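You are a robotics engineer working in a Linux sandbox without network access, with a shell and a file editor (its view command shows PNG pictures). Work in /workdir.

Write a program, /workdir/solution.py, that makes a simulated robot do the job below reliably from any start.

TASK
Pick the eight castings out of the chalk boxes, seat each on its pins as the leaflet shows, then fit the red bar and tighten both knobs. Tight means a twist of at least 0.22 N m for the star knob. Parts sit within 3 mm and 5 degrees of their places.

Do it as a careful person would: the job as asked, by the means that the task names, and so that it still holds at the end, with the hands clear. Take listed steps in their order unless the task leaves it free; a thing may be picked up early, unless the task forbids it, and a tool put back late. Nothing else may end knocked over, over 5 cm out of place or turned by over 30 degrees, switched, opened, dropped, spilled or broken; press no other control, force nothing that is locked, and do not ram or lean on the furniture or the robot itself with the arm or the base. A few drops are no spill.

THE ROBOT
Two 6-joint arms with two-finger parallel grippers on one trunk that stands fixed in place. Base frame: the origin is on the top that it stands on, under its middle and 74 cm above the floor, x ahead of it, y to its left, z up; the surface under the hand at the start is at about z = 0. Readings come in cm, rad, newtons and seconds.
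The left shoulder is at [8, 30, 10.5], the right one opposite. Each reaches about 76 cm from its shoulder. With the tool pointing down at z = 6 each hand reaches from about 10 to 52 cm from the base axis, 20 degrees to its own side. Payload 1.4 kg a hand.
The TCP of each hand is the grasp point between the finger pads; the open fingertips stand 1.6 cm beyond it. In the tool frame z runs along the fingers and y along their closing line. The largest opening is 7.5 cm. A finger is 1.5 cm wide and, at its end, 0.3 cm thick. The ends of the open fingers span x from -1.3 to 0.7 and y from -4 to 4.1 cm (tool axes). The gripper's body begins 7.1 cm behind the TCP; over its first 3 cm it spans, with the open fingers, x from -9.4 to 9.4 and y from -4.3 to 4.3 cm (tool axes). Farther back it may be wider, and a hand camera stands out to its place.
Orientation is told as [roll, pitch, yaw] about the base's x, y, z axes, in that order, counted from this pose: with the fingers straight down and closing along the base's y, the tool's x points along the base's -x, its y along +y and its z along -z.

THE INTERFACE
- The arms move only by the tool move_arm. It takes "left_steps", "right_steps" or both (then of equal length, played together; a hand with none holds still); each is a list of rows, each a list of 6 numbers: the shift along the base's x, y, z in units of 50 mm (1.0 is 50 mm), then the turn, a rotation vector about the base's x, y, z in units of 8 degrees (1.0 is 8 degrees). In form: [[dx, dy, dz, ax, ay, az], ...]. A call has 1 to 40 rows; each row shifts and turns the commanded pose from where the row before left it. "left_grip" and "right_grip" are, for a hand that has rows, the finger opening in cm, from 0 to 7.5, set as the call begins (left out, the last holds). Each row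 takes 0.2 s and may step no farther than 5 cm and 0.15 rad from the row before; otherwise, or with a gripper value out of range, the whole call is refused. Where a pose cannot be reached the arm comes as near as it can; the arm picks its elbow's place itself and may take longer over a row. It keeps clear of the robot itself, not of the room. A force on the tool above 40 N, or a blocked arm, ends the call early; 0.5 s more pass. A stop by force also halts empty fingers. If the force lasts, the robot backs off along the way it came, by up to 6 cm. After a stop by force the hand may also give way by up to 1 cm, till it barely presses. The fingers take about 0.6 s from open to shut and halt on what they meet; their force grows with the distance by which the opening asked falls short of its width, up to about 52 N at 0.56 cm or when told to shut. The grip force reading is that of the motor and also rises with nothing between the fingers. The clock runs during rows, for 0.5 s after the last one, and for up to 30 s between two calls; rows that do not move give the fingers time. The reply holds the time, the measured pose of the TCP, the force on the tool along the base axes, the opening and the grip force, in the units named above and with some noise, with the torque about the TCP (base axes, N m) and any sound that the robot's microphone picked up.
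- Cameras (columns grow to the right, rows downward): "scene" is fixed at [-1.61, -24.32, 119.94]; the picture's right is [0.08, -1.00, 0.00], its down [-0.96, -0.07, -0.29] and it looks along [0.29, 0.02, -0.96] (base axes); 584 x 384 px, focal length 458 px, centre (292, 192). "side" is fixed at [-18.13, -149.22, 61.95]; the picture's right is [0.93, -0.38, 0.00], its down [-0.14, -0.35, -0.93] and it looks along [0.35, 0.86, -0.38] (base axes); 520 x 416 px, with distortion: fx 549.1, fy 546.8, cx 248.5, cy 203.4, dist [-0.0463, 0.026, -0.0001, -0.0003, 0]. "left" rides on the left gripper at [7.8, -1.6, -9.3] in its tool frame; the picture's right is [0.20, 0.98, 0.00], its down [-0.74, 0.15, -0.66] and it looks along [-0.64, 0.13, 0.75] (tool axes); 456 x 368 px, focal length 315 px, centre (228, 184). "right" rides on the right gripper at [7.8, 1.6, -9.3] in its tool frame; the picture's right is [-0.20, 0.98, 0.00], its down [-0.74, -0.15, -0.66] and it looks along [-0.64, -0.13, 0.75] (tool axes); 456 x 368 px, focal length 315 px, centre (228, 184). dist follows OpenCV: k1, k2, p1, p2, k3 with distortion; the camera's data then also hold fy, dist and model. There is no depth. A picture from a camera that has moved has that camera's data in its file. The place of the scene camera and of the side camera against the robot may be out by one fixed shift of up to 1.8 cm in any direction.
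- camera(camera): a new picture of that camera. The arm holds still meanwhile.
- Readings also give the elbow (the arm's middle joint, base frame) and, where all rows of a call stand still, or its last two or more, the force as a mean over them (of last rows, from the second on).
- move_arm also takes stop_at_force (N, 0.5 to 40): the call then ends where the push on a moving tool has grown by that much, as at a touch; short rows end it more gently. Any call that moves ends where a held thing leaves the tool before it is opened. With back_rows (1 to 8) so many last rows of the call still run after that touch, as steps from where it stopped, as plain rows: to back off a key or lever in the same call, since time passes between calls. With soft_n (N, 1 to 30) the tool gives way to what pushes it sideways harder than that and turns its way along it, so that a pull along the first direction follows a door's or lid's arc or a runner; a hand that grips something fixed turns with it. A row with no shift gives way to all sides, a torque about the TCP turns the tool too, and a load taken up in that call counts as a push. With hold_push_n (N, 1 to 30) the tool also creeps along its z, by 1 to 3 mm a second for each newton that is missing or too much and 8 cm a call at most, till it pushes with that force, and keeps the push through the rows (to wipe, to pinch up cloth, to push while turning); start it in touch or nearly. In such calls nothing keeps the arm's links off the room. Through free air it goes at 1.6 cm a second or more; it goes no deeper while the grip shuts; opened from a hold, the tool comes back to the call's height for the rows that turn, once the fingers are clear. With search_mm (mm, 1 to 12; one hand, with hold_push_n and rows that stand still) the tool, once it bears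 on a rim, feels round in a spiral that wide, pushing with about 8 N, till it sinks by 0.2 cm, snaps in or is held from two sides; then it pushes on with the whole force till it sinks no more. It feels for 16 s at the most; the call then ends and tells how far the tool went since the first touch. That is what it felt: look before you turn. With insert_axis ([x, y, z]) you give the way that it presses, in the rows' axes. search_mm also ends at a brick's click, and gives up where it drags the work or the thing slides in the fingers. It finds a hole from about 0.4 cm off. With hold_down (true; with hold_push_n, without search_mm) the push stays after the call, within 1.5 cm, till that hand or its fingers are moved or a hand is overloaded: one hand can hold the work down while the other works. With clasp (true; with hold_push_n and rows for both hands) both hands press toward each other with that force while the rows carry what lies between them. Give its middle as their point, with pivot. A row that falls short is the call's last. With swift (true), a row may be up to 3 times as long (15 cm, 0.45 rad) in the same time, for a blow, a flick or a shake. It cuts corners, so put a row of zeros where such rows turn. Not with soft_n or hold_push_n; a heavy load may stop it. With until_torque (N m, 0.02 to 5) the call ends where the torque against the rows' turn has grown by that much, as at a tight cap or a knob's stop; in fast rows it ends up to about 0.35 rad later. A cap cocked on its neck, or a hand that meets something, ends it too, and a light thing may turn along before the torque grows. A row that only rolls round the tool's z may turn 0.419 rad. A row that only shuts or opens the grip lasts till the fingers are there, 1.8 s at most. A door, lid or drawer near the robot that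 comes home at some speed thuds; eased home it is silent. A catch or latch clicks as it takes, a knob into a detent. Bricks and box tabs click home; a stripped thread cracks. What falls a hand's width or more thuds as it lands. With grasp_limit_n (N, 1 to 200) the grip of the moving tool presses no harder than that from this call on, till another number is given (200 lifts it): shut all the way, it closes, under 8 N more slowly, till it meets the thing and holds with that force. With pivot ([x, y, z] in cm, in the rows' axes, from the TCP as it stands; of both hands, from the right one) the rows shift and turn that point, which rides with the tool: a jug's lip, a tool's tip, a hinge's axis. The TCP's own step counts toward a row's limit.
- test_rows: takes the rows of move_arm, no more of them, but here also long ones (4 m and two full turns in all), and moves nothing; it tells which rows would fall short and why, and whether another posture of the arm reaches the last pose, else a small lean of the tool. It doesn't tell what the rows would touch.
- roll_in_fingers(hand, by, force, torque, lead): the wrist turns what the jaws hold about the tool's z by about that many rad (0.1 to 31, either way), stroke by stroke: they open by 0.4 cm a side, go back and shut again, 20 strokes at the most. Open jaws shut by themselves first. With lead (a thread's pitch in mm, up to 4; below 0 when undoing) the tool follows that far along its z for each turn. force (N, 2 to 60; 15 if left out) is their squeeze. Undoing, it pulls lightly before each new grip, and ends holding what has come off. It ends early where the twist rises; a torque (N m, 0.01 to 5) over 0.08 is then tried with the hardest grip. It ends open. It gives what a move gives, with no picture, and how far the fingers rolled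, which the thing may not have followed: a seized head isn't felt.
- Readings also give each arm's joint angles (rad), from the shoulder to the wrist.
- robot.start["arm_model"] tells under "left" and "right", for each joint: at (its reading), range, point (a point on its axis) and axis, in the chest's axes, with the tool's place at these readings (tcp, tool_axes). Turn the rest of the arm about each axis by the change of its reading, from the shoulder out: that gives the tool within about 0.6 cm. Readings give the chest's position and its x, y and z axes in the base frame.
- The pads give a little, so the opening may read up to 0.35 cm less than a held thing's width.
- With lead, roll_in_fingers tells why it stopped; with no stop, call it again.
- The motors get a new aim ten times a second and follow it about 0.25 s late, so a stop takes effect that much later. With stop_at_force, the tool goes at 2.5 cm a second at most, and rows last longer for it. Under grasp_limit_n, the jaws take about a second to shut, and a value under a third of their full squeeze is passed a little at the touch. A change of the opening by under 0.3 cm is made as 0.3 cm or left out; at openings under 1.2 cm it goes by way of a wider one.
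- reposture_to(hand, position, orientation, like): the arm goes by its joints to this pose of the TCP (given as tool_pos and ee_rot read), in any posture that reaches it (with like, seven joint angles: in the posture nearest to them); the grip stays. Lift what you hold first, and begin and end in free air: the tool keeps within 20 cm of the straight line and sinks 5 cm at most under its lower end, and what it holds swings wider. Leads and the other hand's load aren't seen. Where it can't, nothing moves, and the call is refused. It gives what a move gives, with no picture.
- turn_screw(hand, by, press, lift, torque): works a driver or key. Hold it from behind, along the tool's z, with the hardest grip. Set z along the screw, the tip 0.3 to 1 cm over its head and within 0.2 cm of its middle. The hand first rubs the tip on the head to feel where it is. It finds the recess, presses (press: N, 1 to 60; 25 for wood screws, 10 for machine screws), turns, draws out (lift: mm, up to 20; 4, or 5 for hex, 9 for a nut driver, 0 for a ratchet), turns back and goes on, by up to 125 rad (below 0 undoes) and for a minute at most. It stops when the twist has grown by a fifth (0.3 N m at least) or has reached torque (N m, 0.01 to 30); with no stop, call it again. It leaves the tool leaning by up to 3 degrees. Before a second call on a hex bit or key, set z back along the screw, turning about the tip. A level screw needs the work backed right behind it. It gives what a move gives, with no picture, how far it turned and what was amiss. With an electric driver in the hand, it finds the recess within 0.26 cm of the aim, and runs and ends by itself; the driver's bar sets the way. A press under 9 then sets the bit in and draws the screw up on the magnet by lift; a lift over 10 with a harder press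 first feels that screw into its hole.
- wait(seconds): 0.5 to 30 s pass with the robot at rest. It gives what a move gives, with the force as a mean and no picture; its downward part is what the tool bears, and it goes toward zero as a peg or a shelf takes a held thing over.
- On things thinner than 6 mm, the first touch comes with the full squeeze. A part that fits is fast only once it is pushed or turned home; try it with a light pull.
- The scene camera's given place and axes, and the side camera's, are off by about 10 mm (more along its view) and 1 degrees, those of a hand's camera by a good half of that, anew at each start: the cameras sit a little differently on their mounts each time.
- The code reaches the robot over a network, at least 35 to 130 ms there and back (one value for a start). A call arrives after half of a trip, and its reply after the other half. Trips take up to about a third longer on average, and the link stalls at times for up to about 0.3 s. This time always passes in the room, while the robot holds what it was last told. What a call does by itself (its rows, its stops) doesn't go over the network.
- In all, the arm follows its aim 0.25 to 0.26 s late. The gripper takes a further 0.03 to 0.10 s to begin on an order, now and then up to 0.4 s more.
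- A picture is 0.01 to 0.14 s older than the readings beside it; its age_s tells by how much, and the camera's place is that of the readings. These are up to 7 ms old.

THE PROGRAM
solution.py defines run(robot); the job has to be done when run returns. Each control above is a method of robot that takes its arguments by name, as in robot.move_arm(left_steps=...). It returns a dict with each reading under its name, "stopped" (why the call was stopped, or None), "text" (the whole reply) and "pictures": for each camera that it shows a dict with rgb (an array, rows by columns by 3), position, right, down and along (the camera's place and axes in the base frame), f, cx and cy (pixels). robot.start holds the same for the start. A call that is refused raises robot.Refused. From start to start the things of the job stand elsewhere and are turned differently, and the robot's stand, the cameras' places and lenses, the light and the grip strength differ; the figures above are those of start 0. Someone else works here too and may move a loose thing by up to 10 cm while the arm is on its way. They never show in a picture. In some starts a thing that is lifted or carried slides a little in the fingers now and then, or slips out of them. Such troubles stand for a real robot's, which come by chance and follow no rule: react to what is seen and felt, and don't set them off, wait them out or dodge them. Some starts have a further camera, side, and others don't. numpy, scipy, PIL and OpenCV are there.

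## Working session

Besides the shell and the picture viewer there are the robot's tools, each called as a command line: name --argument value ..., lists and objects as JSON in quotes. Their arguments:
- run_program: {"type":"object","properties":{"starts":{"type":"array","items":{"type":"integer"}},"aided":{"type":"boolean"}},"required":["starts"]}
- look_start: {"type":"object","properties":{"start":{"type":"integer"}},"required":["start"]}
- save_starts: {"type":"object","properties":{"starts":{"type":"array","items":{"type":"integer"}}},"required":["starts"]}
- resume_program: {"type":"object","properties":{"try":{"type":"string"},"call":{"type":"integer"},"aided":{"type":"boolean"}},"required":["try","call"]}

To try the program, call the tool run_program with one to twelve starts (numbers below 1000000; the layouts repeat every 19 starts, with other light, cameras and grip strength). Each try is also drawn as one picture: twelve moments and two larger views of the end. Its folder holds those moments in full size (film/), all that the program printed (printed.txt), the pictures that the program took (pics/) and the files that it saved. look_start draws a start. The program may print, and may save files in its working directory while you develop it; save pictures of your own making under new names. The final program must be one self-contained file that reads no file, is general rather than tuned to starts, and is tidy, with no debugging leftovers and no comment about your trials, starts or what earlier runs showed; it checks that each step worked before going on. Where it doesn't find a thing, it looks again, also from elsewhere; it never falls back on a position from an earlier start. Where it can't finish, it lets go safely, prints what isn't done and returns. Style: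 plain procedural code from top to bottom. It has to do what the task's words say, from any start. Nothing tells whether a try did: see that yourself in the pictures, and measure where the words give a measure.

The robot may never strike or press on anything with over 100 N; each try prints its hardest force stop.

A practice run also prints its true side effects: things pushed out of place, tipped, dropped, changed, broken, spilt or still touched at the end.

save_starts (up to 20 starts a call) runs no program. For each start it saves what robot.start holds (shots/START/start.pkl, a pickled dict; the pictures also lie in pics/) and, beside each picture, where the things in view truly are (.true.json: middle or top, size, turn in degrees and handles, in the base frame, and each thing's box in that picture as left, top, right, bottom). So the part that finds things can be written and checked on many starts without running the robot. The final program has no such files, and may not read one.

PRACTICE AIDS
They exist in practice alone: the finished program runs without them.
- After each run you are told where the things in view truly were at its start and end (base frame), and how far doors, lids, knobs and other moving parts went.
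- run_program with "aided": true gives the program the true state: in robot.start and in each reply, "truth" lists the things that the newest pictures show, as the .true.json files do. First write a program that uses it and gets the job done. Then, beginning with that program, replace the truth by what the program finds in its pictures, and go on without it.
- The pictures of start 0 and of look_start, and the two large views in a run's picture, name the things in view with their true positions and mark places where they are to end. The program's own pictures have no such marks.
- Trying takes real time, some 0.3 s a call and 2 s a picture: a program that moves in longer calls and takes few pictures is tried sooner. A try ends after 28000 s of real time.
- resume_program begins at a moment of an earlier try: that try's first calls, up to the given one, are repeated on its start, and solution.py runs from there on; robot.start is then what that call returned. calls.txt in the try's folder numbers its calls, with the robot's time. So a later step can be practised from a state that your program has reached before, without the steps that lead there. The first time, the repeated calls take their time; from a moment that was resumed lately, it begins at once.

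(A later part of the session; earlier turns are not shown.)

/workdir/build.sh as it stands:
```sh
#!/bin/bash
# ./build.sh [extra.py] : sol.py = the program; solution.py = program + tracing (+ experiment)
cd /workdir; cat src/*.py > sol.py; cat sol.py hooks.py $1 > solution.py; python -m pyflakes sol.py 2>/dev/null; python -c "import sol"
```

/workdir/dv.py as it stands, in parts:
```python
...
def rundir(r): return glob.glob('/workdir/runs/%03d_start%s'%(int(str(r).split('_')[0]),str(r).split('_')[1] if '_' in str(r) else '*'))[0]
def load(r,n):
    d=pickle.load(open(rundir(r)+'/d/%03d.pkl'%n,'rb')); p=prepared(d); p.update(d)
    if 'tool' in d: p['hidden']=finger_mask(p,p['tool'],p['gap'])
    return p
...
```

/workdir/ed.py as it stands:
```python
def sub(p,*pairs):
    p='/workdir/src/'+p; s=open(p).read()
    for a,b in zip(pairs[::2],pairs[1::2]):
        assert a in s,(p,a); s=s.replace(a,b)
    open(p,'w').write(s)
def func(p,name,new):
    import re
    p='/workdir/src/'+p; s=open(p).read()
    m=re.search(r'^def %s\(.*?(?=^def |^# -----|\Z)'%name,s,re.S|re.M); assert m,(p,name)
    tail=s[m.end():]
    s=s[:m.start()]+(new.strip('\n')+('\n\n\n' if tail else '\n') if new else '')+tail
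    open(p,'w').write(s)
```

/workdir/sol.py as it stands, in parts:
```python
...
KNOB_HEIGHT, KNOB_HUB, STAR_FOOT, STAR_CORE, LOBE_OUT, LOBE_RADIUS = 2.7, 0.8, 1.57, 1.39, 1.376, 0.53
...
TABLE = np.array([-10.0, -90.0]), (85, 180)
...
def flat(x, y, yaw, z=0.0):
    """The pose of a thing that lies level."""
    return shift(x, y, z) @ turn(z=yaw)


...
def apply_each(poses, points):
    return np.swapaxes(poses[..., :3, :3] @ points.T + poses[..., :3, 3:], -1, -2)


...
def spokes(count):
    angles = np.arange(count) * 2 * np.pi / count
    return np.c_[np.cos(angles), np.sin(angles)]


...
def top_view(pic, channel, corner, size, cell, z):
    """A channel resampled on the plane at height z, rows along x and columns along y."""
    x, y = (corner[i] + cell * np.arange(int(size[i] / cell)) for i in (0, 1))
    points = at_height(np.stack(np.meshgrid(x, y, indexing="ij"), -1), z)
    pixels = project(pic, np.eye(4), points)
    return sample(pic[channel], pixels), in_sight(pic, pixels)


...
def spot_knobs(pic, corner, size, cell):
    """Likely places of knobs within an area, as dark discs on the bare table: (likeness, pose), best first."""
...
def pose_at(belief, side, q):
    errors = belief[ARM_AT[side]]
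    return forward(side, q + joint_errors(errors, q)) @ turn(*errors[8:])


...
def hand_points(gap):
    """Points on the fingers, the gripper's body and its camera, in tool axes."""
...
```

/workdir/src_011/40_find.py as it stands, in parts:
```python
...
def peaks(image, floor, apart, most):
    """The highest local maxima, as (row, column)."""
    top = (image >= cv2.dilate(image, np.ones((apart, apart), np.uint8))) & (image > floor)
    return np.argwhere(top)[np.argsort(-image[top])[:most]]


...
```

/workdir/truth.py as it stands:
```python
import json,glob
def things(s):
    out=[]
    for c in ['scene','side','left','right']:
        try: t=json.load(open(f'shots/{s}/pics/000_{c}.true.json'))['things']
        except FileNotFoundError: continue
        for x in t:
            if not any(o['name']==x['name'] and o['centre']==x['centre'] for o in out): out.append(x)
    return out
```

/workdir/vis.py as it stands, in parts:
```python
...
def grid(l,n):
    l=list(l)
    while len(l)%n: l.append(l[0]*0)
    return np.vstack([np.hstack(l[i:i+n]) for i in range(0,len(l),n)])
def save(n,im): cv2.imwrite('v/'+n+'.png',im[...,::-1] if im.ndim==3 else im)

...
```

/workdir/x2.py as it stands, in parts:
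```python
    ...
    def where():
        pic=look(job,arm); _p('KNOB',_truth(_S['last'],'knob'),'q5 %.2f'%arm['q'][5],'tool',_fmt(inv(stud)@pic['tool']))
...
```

View /workdir/v/a.png

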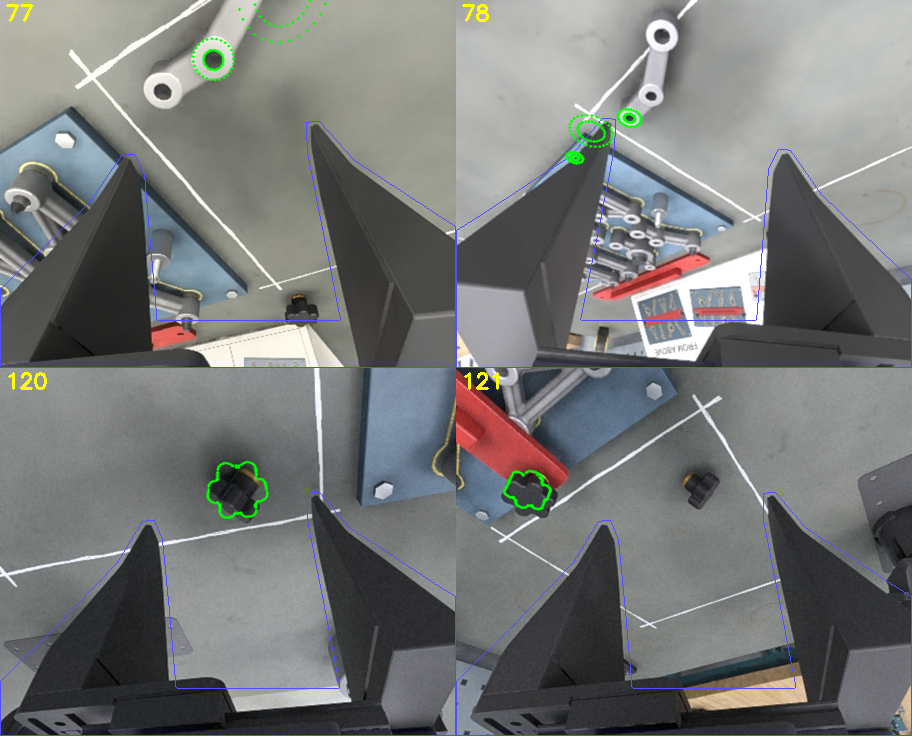

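```bash
cd /workdir; python - <<'E'
from truth import things
for s in range(19): print(s,[(t['centre'],t.get('tilt')) for t in things(s) if 'knob' in t['name']],[ (t['name'],t['tilt']) for t in things(s) if t.get('tilt',0)>3 and 'knob' not in t['name']])
print(things(6)[9])
E
for s in 25 27; do grep -E "survey" runs/012_start$s/log.txt | head -1 | cut -c1-700;  grep -E "recognise +left knob" -A2 runs/012_start$s/log.txt | head -24 | cut -c1-140; done
```

```text
0 [([50.0, 12.3, 1.4], 0), ([63.4, -58.9, 1.4], 0)] []
1 [([37.8, 7.0, 1.4], 0), ([46.4, -68.8, 1.4], 0)] []
2 [([60.9, 2.9, 1.4], 0), ([52.9, -56.5, 1.4], 0)] []
3 [([37.4, 54.6, 1.4], 0), ([47.1, -7.4, 1.4], 0)] []
4 [([40.1, 38.6, 1.4], 0), ([52.4, -30.3, 1.4], 0)] []
5 [([12.5, 40.2, 1.4], 0), ([38.0, -19.4, 1.4], 0)] []
6 [([22.1, 12.6, 1.4], 0), ([44.0, -45.3, 1.4], 0)] []
7 [([48.5, 38.9, 1.4], 0), ([41.2, -21.0, 1.4], 0)] []
8 [([22.6, 10.3, 1.4], 0), ([41.6, -36.3, 1.4], 0)] []
9 [([60.9, 50.9, 1.4], 0), ([29.1, -9.4, 1.4], 0)] []
10 [([50.0, -3.4, 1.4], 0), ([24.9, -46.4, 1.4], 0)] []
11 [([35.3, 51.6, 1.4], 0), ([53.9, -16.4, 1.4], 0)] []
12 [([55.4, 55.4, 1.4], 0), ([25.1, -3.6, 1.4], 0)] []
13 [([29.1, 39.9, 1.4], 0), ([27.9, -23.5, 1.4], 0)] []
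14 [([42.3, -0.5, 1.4], 0), ([27.5, -47.8, 1.4], 0)] []
15 [([41.3, 14.3, 1.4], 0), ([62.5, -33.8, 1.4], 0)] []
16 [([35.3, 40.8, 1.4], 0), ([42.3, -11.2, 1.4], 0)] []
17 [([39.9, 58.1, 1.4], 0), ([51.8, 2.5, 1.4], 0)] []
18 [([33.2, 14.3, 1.4], 0), ([56.4, -49.6, 1.4], 0)] []
{'name': 'star knob', 'centre': [22.1, 12.6, 1.4], 'size': [3.8, 3.5, 2.7], 'yaw': -172.0, 'tilt': 0, 'foot_top_z': [0.0, 2.7], 'box': [247, 130, 261, 143]}
  27   78.5 survey {'red bar': '<44.50 -4.50 0.00 yaw -84.0 tilt 0.0>', 'drop link': '<8.97 7.76 0.00 yaw 68.6 tilt 0.0>', 'wishbone': '<23.27 -34.43 0.00 yaw -6.6 tilt 0.0>', 'far caliper bracket': '<24.82 -44.99 0.00 yaw -78.6 tilt 0.0>', 'near steering arm': '<23.30 31.76 0.00 yaw -160.9 tilt 0.0>', 'far hub carrier': '<44.00 28.50 0.00 yaw 177.4 tilt 0.0>', 'far steering arm': '<40.88 -33.27 0.00 yaw -166.0 tilt 0.0>', 'near caliper bracket': '<31.78 20.36 0.00 yaw 121.4 tilt 0.0>', 'right knob': '<43.20 -45.00 0.00 yaw 0.0 tilt 0.0>', 'left knob': '<21.20 12.60 0.00 yaw 0.0 tilt 0.0>'} leaflet [[ 50.89 -30.81] [ 51.64  11.44]]
 354  681.0   recognise   left knob [ 2.  61.   1.5] 12
 354  681.0     match left knob 0.32 seen 0.91 d [-0.    0.1  -1.42] [ 0.45  1.17 -0.28]
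 354  681.0     match left knob 0.30 seen 1.00 d [ -0.01   0.08 -31.  ] [0.64 0.51 0.01]
--
 356  685.5   recognise   left knob [ 2.  61.   1.5] 17
 356  685.5     match left knob 0.28 seen 0.47 d [ 0.02 -0.   -1.82] [-0.37 -0.64 -0.04]
 356  685.5     match left knob 0.30 seen 1.00 d [ -0.04   0.05 -26.4 ] [ 0.28 -0.8   0.06]
--
 361  701.3   recognise   left knob [21.4 13.2  1.5] 12
 361  701.3     match left knob 0.44 seen 1.00 d [-0.01  0.09 28.91] [-0.05  0.57 -0.44]
 361  701.3   => False
--
 365  717.0   recognise   left knob [21.4 13.2  1.5] 17
 365  717.0     match left knob 0.49 seen 1.00 d [-0.01 -0.02 20.47] [-0.48 -0.24 -0.11]
 365  717.0   => False
--
 369  729.0   recognise   left knob [ 7.6 74.8  1.5] 12
 369  729.0     match left knob 0.33 seen 1.00 d [ 0.02 -0.1  10.42] [ 0.93 -0.08  0.03]
 369  729.0     match left knob 0.33 seen 1.00 d [0.04 0.04 7.01] [ 0.42  1.   -0.03]
--
 371  733.2   recognise   left knob [ 7.6 74.8  1.5] 17
 371  733.2     match left knob 0.31 seen 1.00 d [ -0.03   0.   -32.25] [ 0.16 -0.14 -0.07]
 371  733.2   => False
--
  23   74.8 survey {'red bar': '<49.50 -6.50 0.00 yaw -86.0 tilt 0.0>', 'far hub carrier': '<54.11 23.66 0.00 yaw 66.0 tilt 0.0>', 'drop link': '<41.49 26.89 0.00 yaw 96.0 tilt 0.0>', 'near hub carrier': '<27.26 -48.96 0.00 yaw 140.0 tilt 0.0>', 'near steering arm': '<23.97 29.71 0.00 yaw -56.9 tilt 0.0>', 'near caliper bracket': '<13.37 0.21 0.00 yaw 50.0 tilt 0.0>', 'far steering arm': '<41.81 -52.87 0.00 yaw 48.0 tilt 0.0>', 'wishbone': '<60.67 -48.36 0.00 yaw 30.6 tilt 0.0>', 'far caliper bracket': '<13.60 -42.23 0.00 yaw 180.0 tilt 0.0>', 'left knob': '<-9.40 0.00 0.00 yaw 0.0 tilt 0.0>', 'right knob': '<41.00 -36.40 0.00 yaw 0.0 tilt 0.0>'} leaflet [[ 56.43 -39.86] [ 55.43   2.64]]
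 373  730.4   recognise   left knob [-9.4  0.   1.5] 12
 373  730.4     match left knob 0.42 seen 0.64 d [-0.    0.   25.02] [-0.36  0.02  0.09]
 373  730.4   => False
--
 375  732.6   recognise   left knob [-9.4  0.   1.5] 17
 375  732.6   => False
 377  742.7   drive l 34 err [ 0.2  -0.11  0.05] dq [-0.02 -0.74  1.   -0.44 -0.07  0.19] F [3.7, -2.9, -1.7] Mz -0.03 gap 7.5
--
 381  755.8   recognise   left knob [22.6 11.6  1.5] 12
 381  755.8     match left knob 0.64 seen 1.00 d [  0.03  -0.04 -14.84] [-0.31 -0.01 -0.32]
 381  755.8   => False
--
 385  775.3   recognise   left knob [22.6 11.6  1.5] 17
 385  775.3     match left knob 0.48 seen 1.00 d [-0.05 -0.05 25.94] [-0.42  0.5  -0.06]
 385  775.3   => False
--
 389  786.8   recognise   left knob [ 41.  -36.2   1.5] 12
 389  786.8     match left knob 0.36 seen 1.00 d [0.05 0.   2.48] [-0.23 -0.69 -0.29]
 389  786.8     match left knob 0.32 seen 1.00 d [-0.04 -0.02 -9.76] [ 0.52  0.19 -0.14]
--
 391  794.0   recognise   left knob [ 41.  -36.2   1.5] 17
 391  794.0     match left knob 0.98 seen 1.00 d [ -0.11  -0.02 -16.07] [-0.52  0.45  0.07]
 391  794.0   => True
```

```bash
cd /workdir; cat > t_near.py <<'E'
from sol import *
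import pickle,glob,sys
np.set_printoptions(precision=2,suppress=True,linewidth=200)
d=glob.glob('runs/%03d_start%s'%(int(sys.argv[1]),sys.argv[2]))[0]; P=np.array([float(a) for a in sys.argv[3:6]])
mv=pickle.load(open(d+'/d/moves.pkl','rb')); L=[l for l in open(d+'/log.txt') if l.split()[2:3]==['drive']]
B=pickle.load(open(sorted(glob.glob(d+'/d/0*.pkl'))[30],'rb'))['belief']
for (s,q0,path,q,cmd,t),l in zip(mv,L):
    path=np.vstack([q0,path]); path=np.concatenate([np.linspace(a,b,5) for a,b in zip(path,path[1:])]); pts=hand_points(float(l.split()[-1]))
    w=apply_each(pose_at(B,s,path),pts); g=np.maximum(np.hypot(*(w[...,:2]-P[:2]).transpose(2,0,1))-1.9,0); dist=np.hypot(g,np.maximum(w[...,2]-P[2],0))
    if dist.min()<float(sys.argv[6]):
        i,j=np.unravel_index(dist.argmin(),dist.shape); print(l[:22],s,'dist %.2f at %d/%d'%(dist.min(),i,len(path)),pts[j],w[i,j],l.split()[-1])
E
python t_near.py 12 25 22.1 12.6 2.7 3; echo; python t_near.py 12 27 22.6 10.3 2.7 3; grep -E "plan |survey" runs/012_start25/log.txt | head -40 | cut -c1-190 | grep -v survey | awk '$1<345' | grep -v "^ *[0-9]* *[0-9.]*   plan"
```

```text
 123  275.6     drive  left dist 2.97 at 0/30 [-2.9   3.28 -1.15] [24.07 16.6   4.2 ] 4.86
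 127  290.1   drive r  right dist 1.99 at 24/25 [ 0.62 -4.05  1.55] [20.85 13.48  4.69] 7.5
 129  291.8   drive r  right dist 0.16 at 9/10 [ 0.62 -4.05  1.55] [21.45 13.71  2.86] 7.5
 130  293.2   drive r  right dist 0.16 at 4/5 [ 0.62 -4.05  1.55] [21.45 13.71  2.86] 7.5
 131  294.5   drive r  right dist 0.16 at 4/5 [ 0.62 -4.05  1.55] [21.45 13.71  2.86] 7.5
 134  297.3   drive r  right dist 0.97 at 12/15 [ 0.61 -2.51 -0.25] [20.34 14.85  2.8 ] 3.69
 135  298.7   drive r  right dist 0.65 at 0/5 [ 0.6  -2.69 -1.15] [20.29 14.28  3.02] 3.69
 136  300.0   drive r  right dist 0.95 at 0/5 [ 0.6  -2.69 -1.15] [20.18 14.56  3.14] 3.69
 138  303.3     drive  right dist 1.81 at 0/25 [ 0.6  -1.63 -1.15] [19.77 15.41  3.15] 1.56
 139  308.1   drive r  right dist 2.43 at 7/90 [ 0.62 -1.08  1.55] [20.11 14.4   5.  ] 1.56
 252  502.7   drive l  left dist 2.73 at 24/25 [ 0.62 -1.36  1.55] [21.39 17.18  2.35] 2.13
 253  504.5   drive l  left dist 2.57 at 14/15 [ 0.61 -1.55  0.65] [21.56 17.03  1.83] 2.13
 255  507.8     drive  left dist 1.99 at 0/30 [ 0.62 -2.35  1.55] [22.33 16.48  0.95] 4.11
 260  525.5   drive r  right dist 2.07 at 24/25 [ 0.62 -4.05  1.55] [23.12 14.65  4.74] 7.5
 262  527.4   drive r  right dist 0.95 at 7/10 [ 0.62 -4.05  1.55] [23.48 14.91  3.23] 7.5
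 263  528.7   drive r  right dist 0.86 at 0/5 [ 0.62 -3.75  1.55] [23.43 15.02  2.49] 7.5
 264  530.1   drive r  right dist 0.98 at 4/5 [ 0.62 -3.75  1.55] [23.37 15.16  2.91] 7.5
 267  532.9   drive r  right dist 1.19 at 11/15 [ 0.61 -2.81 -0.25] [22.25 15.61  3.13] 4.29
 269  536.0     drive  right dist 1.77 at 0/25 [ 0.6  -1.9  -1.15] [21.27 15.96  3.54] 2.1
 270  541.8   drive r  right dist 2.61 at 2/115 [ 0.62 -1.35  1.55] [20.83 15.37  5.05] 2.1

  95  202.7   drive l  left dist 2.83 at 67/80 [-0.55  1.07  1.55] [21.99 14.38  4.44] 1.55
  97  205.2   drive l  left dist 2.68 at 24/25 [-1.33  1.26  0.65] [19.33 13.48  3.02] 1.55
  98  207.0   drive l  left dist 2.43 at 14/15 [-0.57  1.62 -1.15] [20.17 13.8   3.29] 1.55
 100  210.6     drive  left dist 1.40 at 0/30 [-1.21  2.44 -0.25] [20.31 12.68  2.59] 3.55
 104  226.2   drive r  right dist 1.89 at 19/20 [ 0.62 -4.03  1.55] [20.99 11.42  4.59] 7.45
 106  228.3   drive r  right dist 0.00 at 14/15 [ 0.23 -4.03  1.55] [21.51 11.76  2.69] 7.45
 107  229.8   drive r  right dist 0.00 at 4/5 [ 0.23 -4.03  1.55] [21.51 11.76  2.69] 7.45
 108  231.3   drive r  right dist 0.00 at 3/5 [ 0.23 -4.03  1.55] [21.46 11.8   2.61] 7.45
 111  234.4   drive r  right dist 1.31 at 14/15 [ 0.6  -2.67 -1.15] [20.31 12.34  3.28] 3.65
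 112  235.9   drive r  right dist 1.31 at 4/5 [ 0.6  -2.67 -1.15] [20.31 12.34  3.28] 3.65
 114  239.2     drive  right dist 2.12 at 0/25 [ 0.6  -1.62 -1.15] [19.73 13.02  3.24] 1.55
 115  244.1   drive r  right dist 2.40 at 7/90 [ 0.62 -1.07  1.55] [20.5  12.19  4.91] 1.55
 182  380.7   drive l  left dist 1.22 at 14/15 [ 9.4  1.6 -7.8] [21.6   8.83  3.92] 6.45
 184  384.5     drive  left dist 1.13 at 0/25 [ 9.4  1.6 -7.8] [21.53  8.89  3.83] 4.4
 271  548.0   drive l  left dist 1.79 at 78/110 [0.23 1.1  1.55] [20.61 11.28  4.46] 1.6
  31   96.3 plan far steering arm <41.02 -33.25 -0.01 yaw -164.7 tilt 0.0> {side=right grip=14 spot=<34.00 -36.00 0.00 yaw -135.0 tilt 0.0> turn=0.00} lean 8 cost 0.2
  49  134.0 plan far steering arm <34.08 -35.89 0.04 yaw -136.6 tilt 0.0> {side=right grip=4 spot=None turn=0.00} lean 8 cost 0.2
  73  174.2 plan far hub carrier <43.51 29.14 -0.28 yaw 177.3 tilt 0.0> {side=left grip=113 spot=None turn=0.00} lean 0 cost 1.1
 107  236.9 plan drop link <8.74 7.82 0.12 yaw 70.0 tilt 0.0> {side=left grip=94 spot=<19.00 18.00 0.00 yaw 45.0 tilt 0.0> turn=0.00} lean 8 cost 2.0
 126  287.0 plan drop link <19.09 17.64 0.11 yaw 40.5 tilt 0.0> {side=right grip=5 spot=None turn=0.00} lean 16 cost 0.2
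 152  326.0 plan far caliper bracket <24.97 -44.76 0.08 yaw -78.2 tilt 0.0> {side=right grip=4 spot=None turn=0.00} lean 8 cost 0.0
 176  364.1 plan near caliper bracket <31.06 20.85 -0.16 yaw 121.4 tilt 0.0> {side=left grip=14 spot=None turn=0.00} lean 8 cost 0.0
 199  403.9 plan wishbone <23.44 -34.43 0.09 yaw -5.3 tilt 0.0> {side=right grip=2 spot=<19.00 -42.00 0.00 yaw 75.0 tilt 0.0> turn=0.00} lean -8 cost 0.5
 217  438.9 plan wishbone <19.15 -41.86 0.07 yaw 75.0 tilt 0.0> {side=right grip=14 spot=None turn=0.00} lean 8 cost 0.0
 241  482.8 plan near steering arm <22.36 32.18 -0.02 yaw -159.6 tilt 0.0> {side=left grip=32 spot=<19.00 18.00 0.00 yaw -105.0 tilt 0.0> turn=0.00} lean -8 cost 1.1
 259  522.8 plan near steering arm <19.19 17.85 0.05 yaw -104.4 tilt 0.0> {side=right grip=35 spot=None turn=0.00} lean 16 cost 0.8
 292  583.2 plan near hub carrier <4.26 -45.68 0.08 yaw 136.9 tilt 0.0> {side=right grip=111 spot=None turn=0.00} lean -16 cost 2.2
 316  620.9 plan red bar <44.69 -3.99 -0.11 yaw -82.9 tilt 0.0> {side=right grip=14 spot=None turn=3.14} lean 8 cost 0.0
```

```bash
cd /workdir; cat > t_ks.py <<'E'
from dv import *
import truth,re
ims=[]
for d in sorted(glob.glob('runs/01[12]_start*')):
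    s=int(d.split('start')[1]); r='%s_%d'%(d[6:8],s)
    if r[:2]=='11' and s not in(20,22,24,30): continue
    n=int(re.search(r'scene #(\d+)',open(d+'/log.txt').read())[1]); p=load(r,n)
    K=np.array([t['centre'][:2] for t in truth.things(s%19) if 'knob' in t['name']])
    out=[]
    for sc,T in spot_knobs(p,*TABLE,.2):
        ok=norm(K-T[:2,3],axis=1).min()<4; out.append('%s%.2f(%d,%d)'%('*' if ok else '',sc,*T[:2,3]))
        if sc>.45:
            v=top_view(p,'colour',T[:2,3]-5,(10,10),.125,2.2)[0].astype(np.uint8); cv2.putText(v,'%.2f'%sc,(2,12),0,.4,(0,255,0) if ok else (255,0,0)); ims.append(v)
    print(r,' '.join(out))
save('a',grid(ims,14))
E
python t_ks.py
```

```text
11_20 *0.89(39,6) *0.81(47,-70) 0.81(16,46) 0.67(68,-80) 0.50(40,-22) 0.38(74,24) 0.35(18,59) 0.33(68,-6)
11_22 0.97(13,-58) 0.67(21,81) *0.57(36,54) 0.53(65,-42) 0.50(68,32) 0.50(67,26) 0.43(57,11) 0.42(58,20)
11_24 *0.77(34,-19) 0.72(7,89) 0.62(58,-34) 0.42(66,43) 0.35(68,47)
11_30 *1.00(53,-16) *0.96(34,51) 0.87(-9,-34) 0.80(5,87) 0.77(61,-38) 0.53(33,19) 0.33(21,4)
12_19 0.90(60,-56) *0.76(47,13) 0.73(8,48) 0.65(12,61) 0.64(63,-75) 0.55(-9,22) 0.40(36,-18)
12_21 *0.85(51,-55) 0.76(64,-77) *0.71(60,3) 0.69(10,47) 0.55(25,-35) 0.51(37,-20) 0.43(22,48) 0.43(-9,0)
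12_23 *0.90(52,-28) *0.87(39,41) 0.85(5,-72) 0.47(-9,-84) 0.38(26,-13) 0.35(-4,-89) 0.35(38,1)
12_25 *1.01(43,-46) *1.00(21,11) 0.79(7,73) 0.78(61,-64) 0.53(33,-6) 0.50(-3,-81) 0.40(7,-81) 0.38(-1,21)
12_26 *0.91(42,-21) 0.80(-9,-2) 0.79(15,77) 0.71(6,-66) *0.71(50,39) 0.68(67,-48) 0.59(39,9) 0.49(5,-79)
12_27 0.77(-9,0) *0.62(41,-34) 0.44(66,-68) *0.36(24,11) 0.32(24,56) 0.31(32,-48) 0.30(60,-37)
12_28 0.83(16,-47) 0.82(-9,-1) *0.62(59,52) 0.54(21,-44) *0.49(30,-8) 0.36(68,41) 0.35(59,32) 0.31(68,47)
12_29 *0.82(51,-4) 0.77(68,-80) *0.66(25,-47) 0.56(40,-22) 0.52(15,61) 0.39(27,-36) 0.38(12,54) 0.36(68,-15)
12_31 *0.81(21,-2) *0.75(52,56) 0.73(-1,-34) 0.71(63,-26) 0.66(-6,-7) 0.52(35,29) 0.39(29,44) 0.38(64,35)
12_32 1.00(15,-55) *0.63(30,-22) 0.43(69,-39) 0.40(62,-9) 0.34(15,-12) 0.34(68,28) 0.33(37,-3) 0.33(-9,-7)
12_33 *0.97(44,0) *0.65(28,-48) 0.65(12,47) 0.63(69,-79) 0.60(40,-21) 0.43(72,-15) 0.42(28,-35) 0.34(68,-46)
12_34 0.98(13,62) *0.81(41,12) 0.79(67,-59) *0.77(62,-35) 0.76(-9,-3) 0.41(38,-2) 0.32(65,-28)
```

View /workdir/v/a.png

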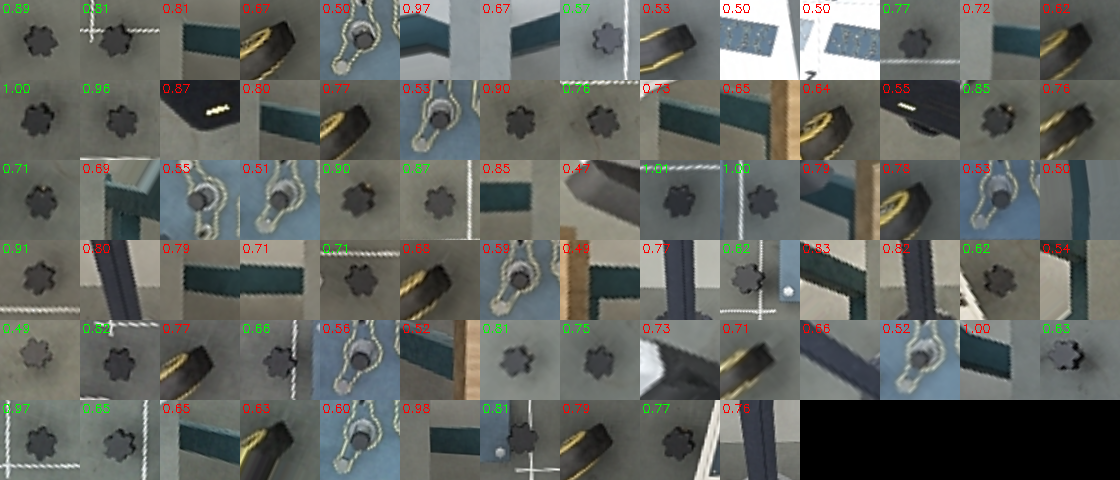

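```bash
cd /workdir; cat > t_ks2.py <<'E'
from dv import *
import truth,re
ims=[]
for r in('11_22','11_24','12_32','12_27','12_28','12_33'):
    s=int(r[3:]); n=int(re.search(r'scene #(\d+)',open(rundir(r)+'/log.txt').read())[1]); p=load(r,n)
    for t in truth.things(s%19):
        if 'knob' in t['name']:
            c=np.array(t['centre'][:2]); v=top_view(p,'colour',c-9,(18,18),.09,2.2)[0].astype(np.uint8); h=top_view(p,'hidden',c-9,(18,18),.09,2.2)[0]; v[h>.5,2]=200; cv2.putText(v,r,(2,12),0,.4,(0,255,0)); ims.append(v)
save('a',grid(ims,6))
E
python t_ks2.py
```

```text
(no output)
```

View /workdir/v/a.png

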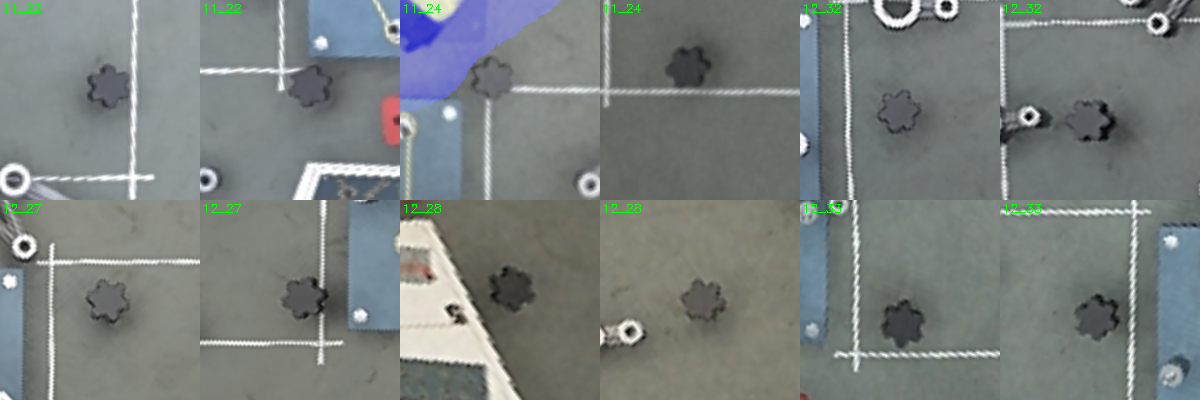

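```bash
cd /workdir; python - <<'E'
from ed import *
func('40_find.py','spot_knobs','''
def spot_knobs(pic, corner, size, cell):
    """Likely places of knobs within an area, as discs darker and less green than the table: (likeness, pose)."""
    pic = dict(pic, knob=pic["shade"] - 3 * (pic["red"] + pic["blue"] / 2))
    view, visible = top_view(pic, "knob", corner, size, cell, KNOB_HEIGHT - 0.5)
    reach, found = int(3.6 / cell), []
    offsets = np.mgrid[-reach:reach + 1, -reach:reach + 1] * cell
    r = np.hypot(*offsets)
    inner, outer = [], []
    for way in spokes(6):
        sector = np.tensordot(way, offsets, 1) >= 0.8 * r
        for means, zone in ((inner, sector & (r < 1.5)), (outer, sector & (r > 2.6) & (r < 3.6))):
            means.append(cv2.filter2D(view, -1, (zone / zone.sum()).astype(np.float32)))
    around = np.median(outer, 0)
    contrast = np.minimum(around - np.max(inner, 0), 0.4) - np.sort(abs(outer - around), 0)[3] / 2
    visible[[0, 1, 2, -3, -2, -1]] = visible[:, [0, 1, 2, -3, -2, -1]] = False
    contrast = np.where(visible, cv2.blur(contrast, (3, 3)), 0).astype(np.float32)
    for spot in map(tuple, peaks(contrast, 0.1, int(4 / cell) | 1, 16)):
        dark = view < 0.4 * around[spot] + 0.6 * np.mean(inner, 0)[spot]
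        labels = cv2.connectedComponents(dark.astype(np.uint8))[1]
        if (labels == labels[spot]).sum() * cell ** 2 < 25:
            found.append((3 * contrast[spot], flat(*(corner + cell * np.array(spot)), 0.0)))
    return found
''')
E
./build.sh x3.py; sed -i 's/if r\[:2\]==.11. and s not in(20,22,24,30): continue/pass/; s/if sc>.45:/if sc>.3 and not ok:/' t_ks.py; python t_ks.py
```

```text
11_19 1.19(64,-9) 1.18(60,-56) *1.16(47,13) 1.08(64,-75) 0.95(57,-8) 0.83(70,-23) 0.81(58,-4)
11_20 1.19(69,-6) *1.17(47,-70) *1.16(39,5) 1.16(67,-80) 0.92(62,-6) 0.79(62,-37)
11_21 1.19(65,-15) *1.17(51,-55) *1.17(60,3) 1.16(65,-77) 0.84(58,-12) 0.84(25,-35)
11_22 1.12(65,-41) *1.01(36,54) 0.83(66,9) *0.80(45,-5) 0.80(66,-7)
11_23 1.19(66,12) *1.17(39,41) *1.17(51,-27) 1.00(74,12) 0.87(59,14) 0.80(62,7)
11_24 1.16(58,-34) *1.14(34,-20) 1.11(58,39) 1.00(52,40) 0.85(63,7) 0.82(64,13) 0.80(64,24)
11_25 1.19(63,2) *1.18(43,-46) 1.06(60,-64) 0.90(72,-29) 0.87(57,-11) 0.87(55,2)
11_26 1.19(70,24) *1.17(42,-20) 1.16(68,-49) *1.15(50,39) 1.02(63,25) 1.00(15,76) 0.87(65,18) 0.80(39,9)
11_27 1.07(66,-68) *1.01(41,-34) 0.86(63,-7) 0.85(59,0) 0.84(69,-41) 0.84(69,-24) 0.78(59,-5)
11_28 *1.15(60,51) 1.02(68,24) 0.87(57,42) 0.86(67,18) 0.85(69,6) *0.84(29,-8) 0.82(62,38) 0.82(57,38)
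11_29 1.19(68,-15) *1.18(51,-4) 1.15(67,-80) *1.10(26,-47) 0.91(61,-14) 0.78(40,-22) 0.77(64,-21) 0.71(62,-8)
11_30 1.19(63,29) *1.18(34,51) *1.18(53,-16) 1.14(61,-39) 1.10(-9,-34) 0.99(72,-5) 0.96(5,86) 0.92(59,22) 0.87(57,15)
12_19 1.19(64,-9) 1.18(60,-56) *1.16(47,13) 1.08(64,-75) 0.95(57,-8) 0.83(70,-23)
12_21 1.19(65,-15) *1.17(51,-55) *1.17(60,3) 1.16(65,-77) 0.84(58,-12) 0.84(25,-35)
12_23 1.19(66,12) *1.17(39,41) *1.17(51,-27) 1.00(74,12) 0.87(59,14) 0.80(62,7)
12_25 1.19(63,2) *1.18(43,-46) *1.17(21,11) 1.06(60,-64) 0.90(72,-29) 0.87(57,-11) 0.87(55,2)
12_26 1.19(70,24) *1.17(42,-20) 1.16(68,-49) *1.15(50,39) 1.02(63,25) 1.00(15,76) 0.87(65,18)
12_27 1.07(66,-68) *1.01(41,-34) 0.86(63,-7) 0.85(59,0) 0.84(69,-41) 0.84(69,-24) 0.78(59,-5)
12_28 *1.15(60,51) 1.03(68,24) 0.87(57,42) 0.86(67,18) 0.85(69,6) *0.84(29,-8) 0.82(57,38)
12_29 1.19(68,-15) *1.18(51,-4) 1.15(67,-80) *1.09(26,-47) 0.92(61,-14) 0.78(40,-22) 0.77(64,-21) 0.71(62,-8)
12_31 1.17(64,35) *1.17(52,56) *1.17(21,-2) 1.14(63,-27) 0.98(71,1)
12_32 1.11(69,-38) 0.94(60,7) 0.92(69,4) *0.92(30,-22) 0.90(62,21) 0.85(57,28) 0.83(71,-13) 0.81(69,0)
12_33 1.19(72,-15) *1.17(44,0) *1.11(28,-47) 1.09(68,-79) 0.92(65,-28) 0.90(67,-22) 0.84(40,-21)
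12_34 1.18(66,2) *1.17(41,12) 1.15(68,-60) *1.14(62,-35) 0.97(59,3)
```

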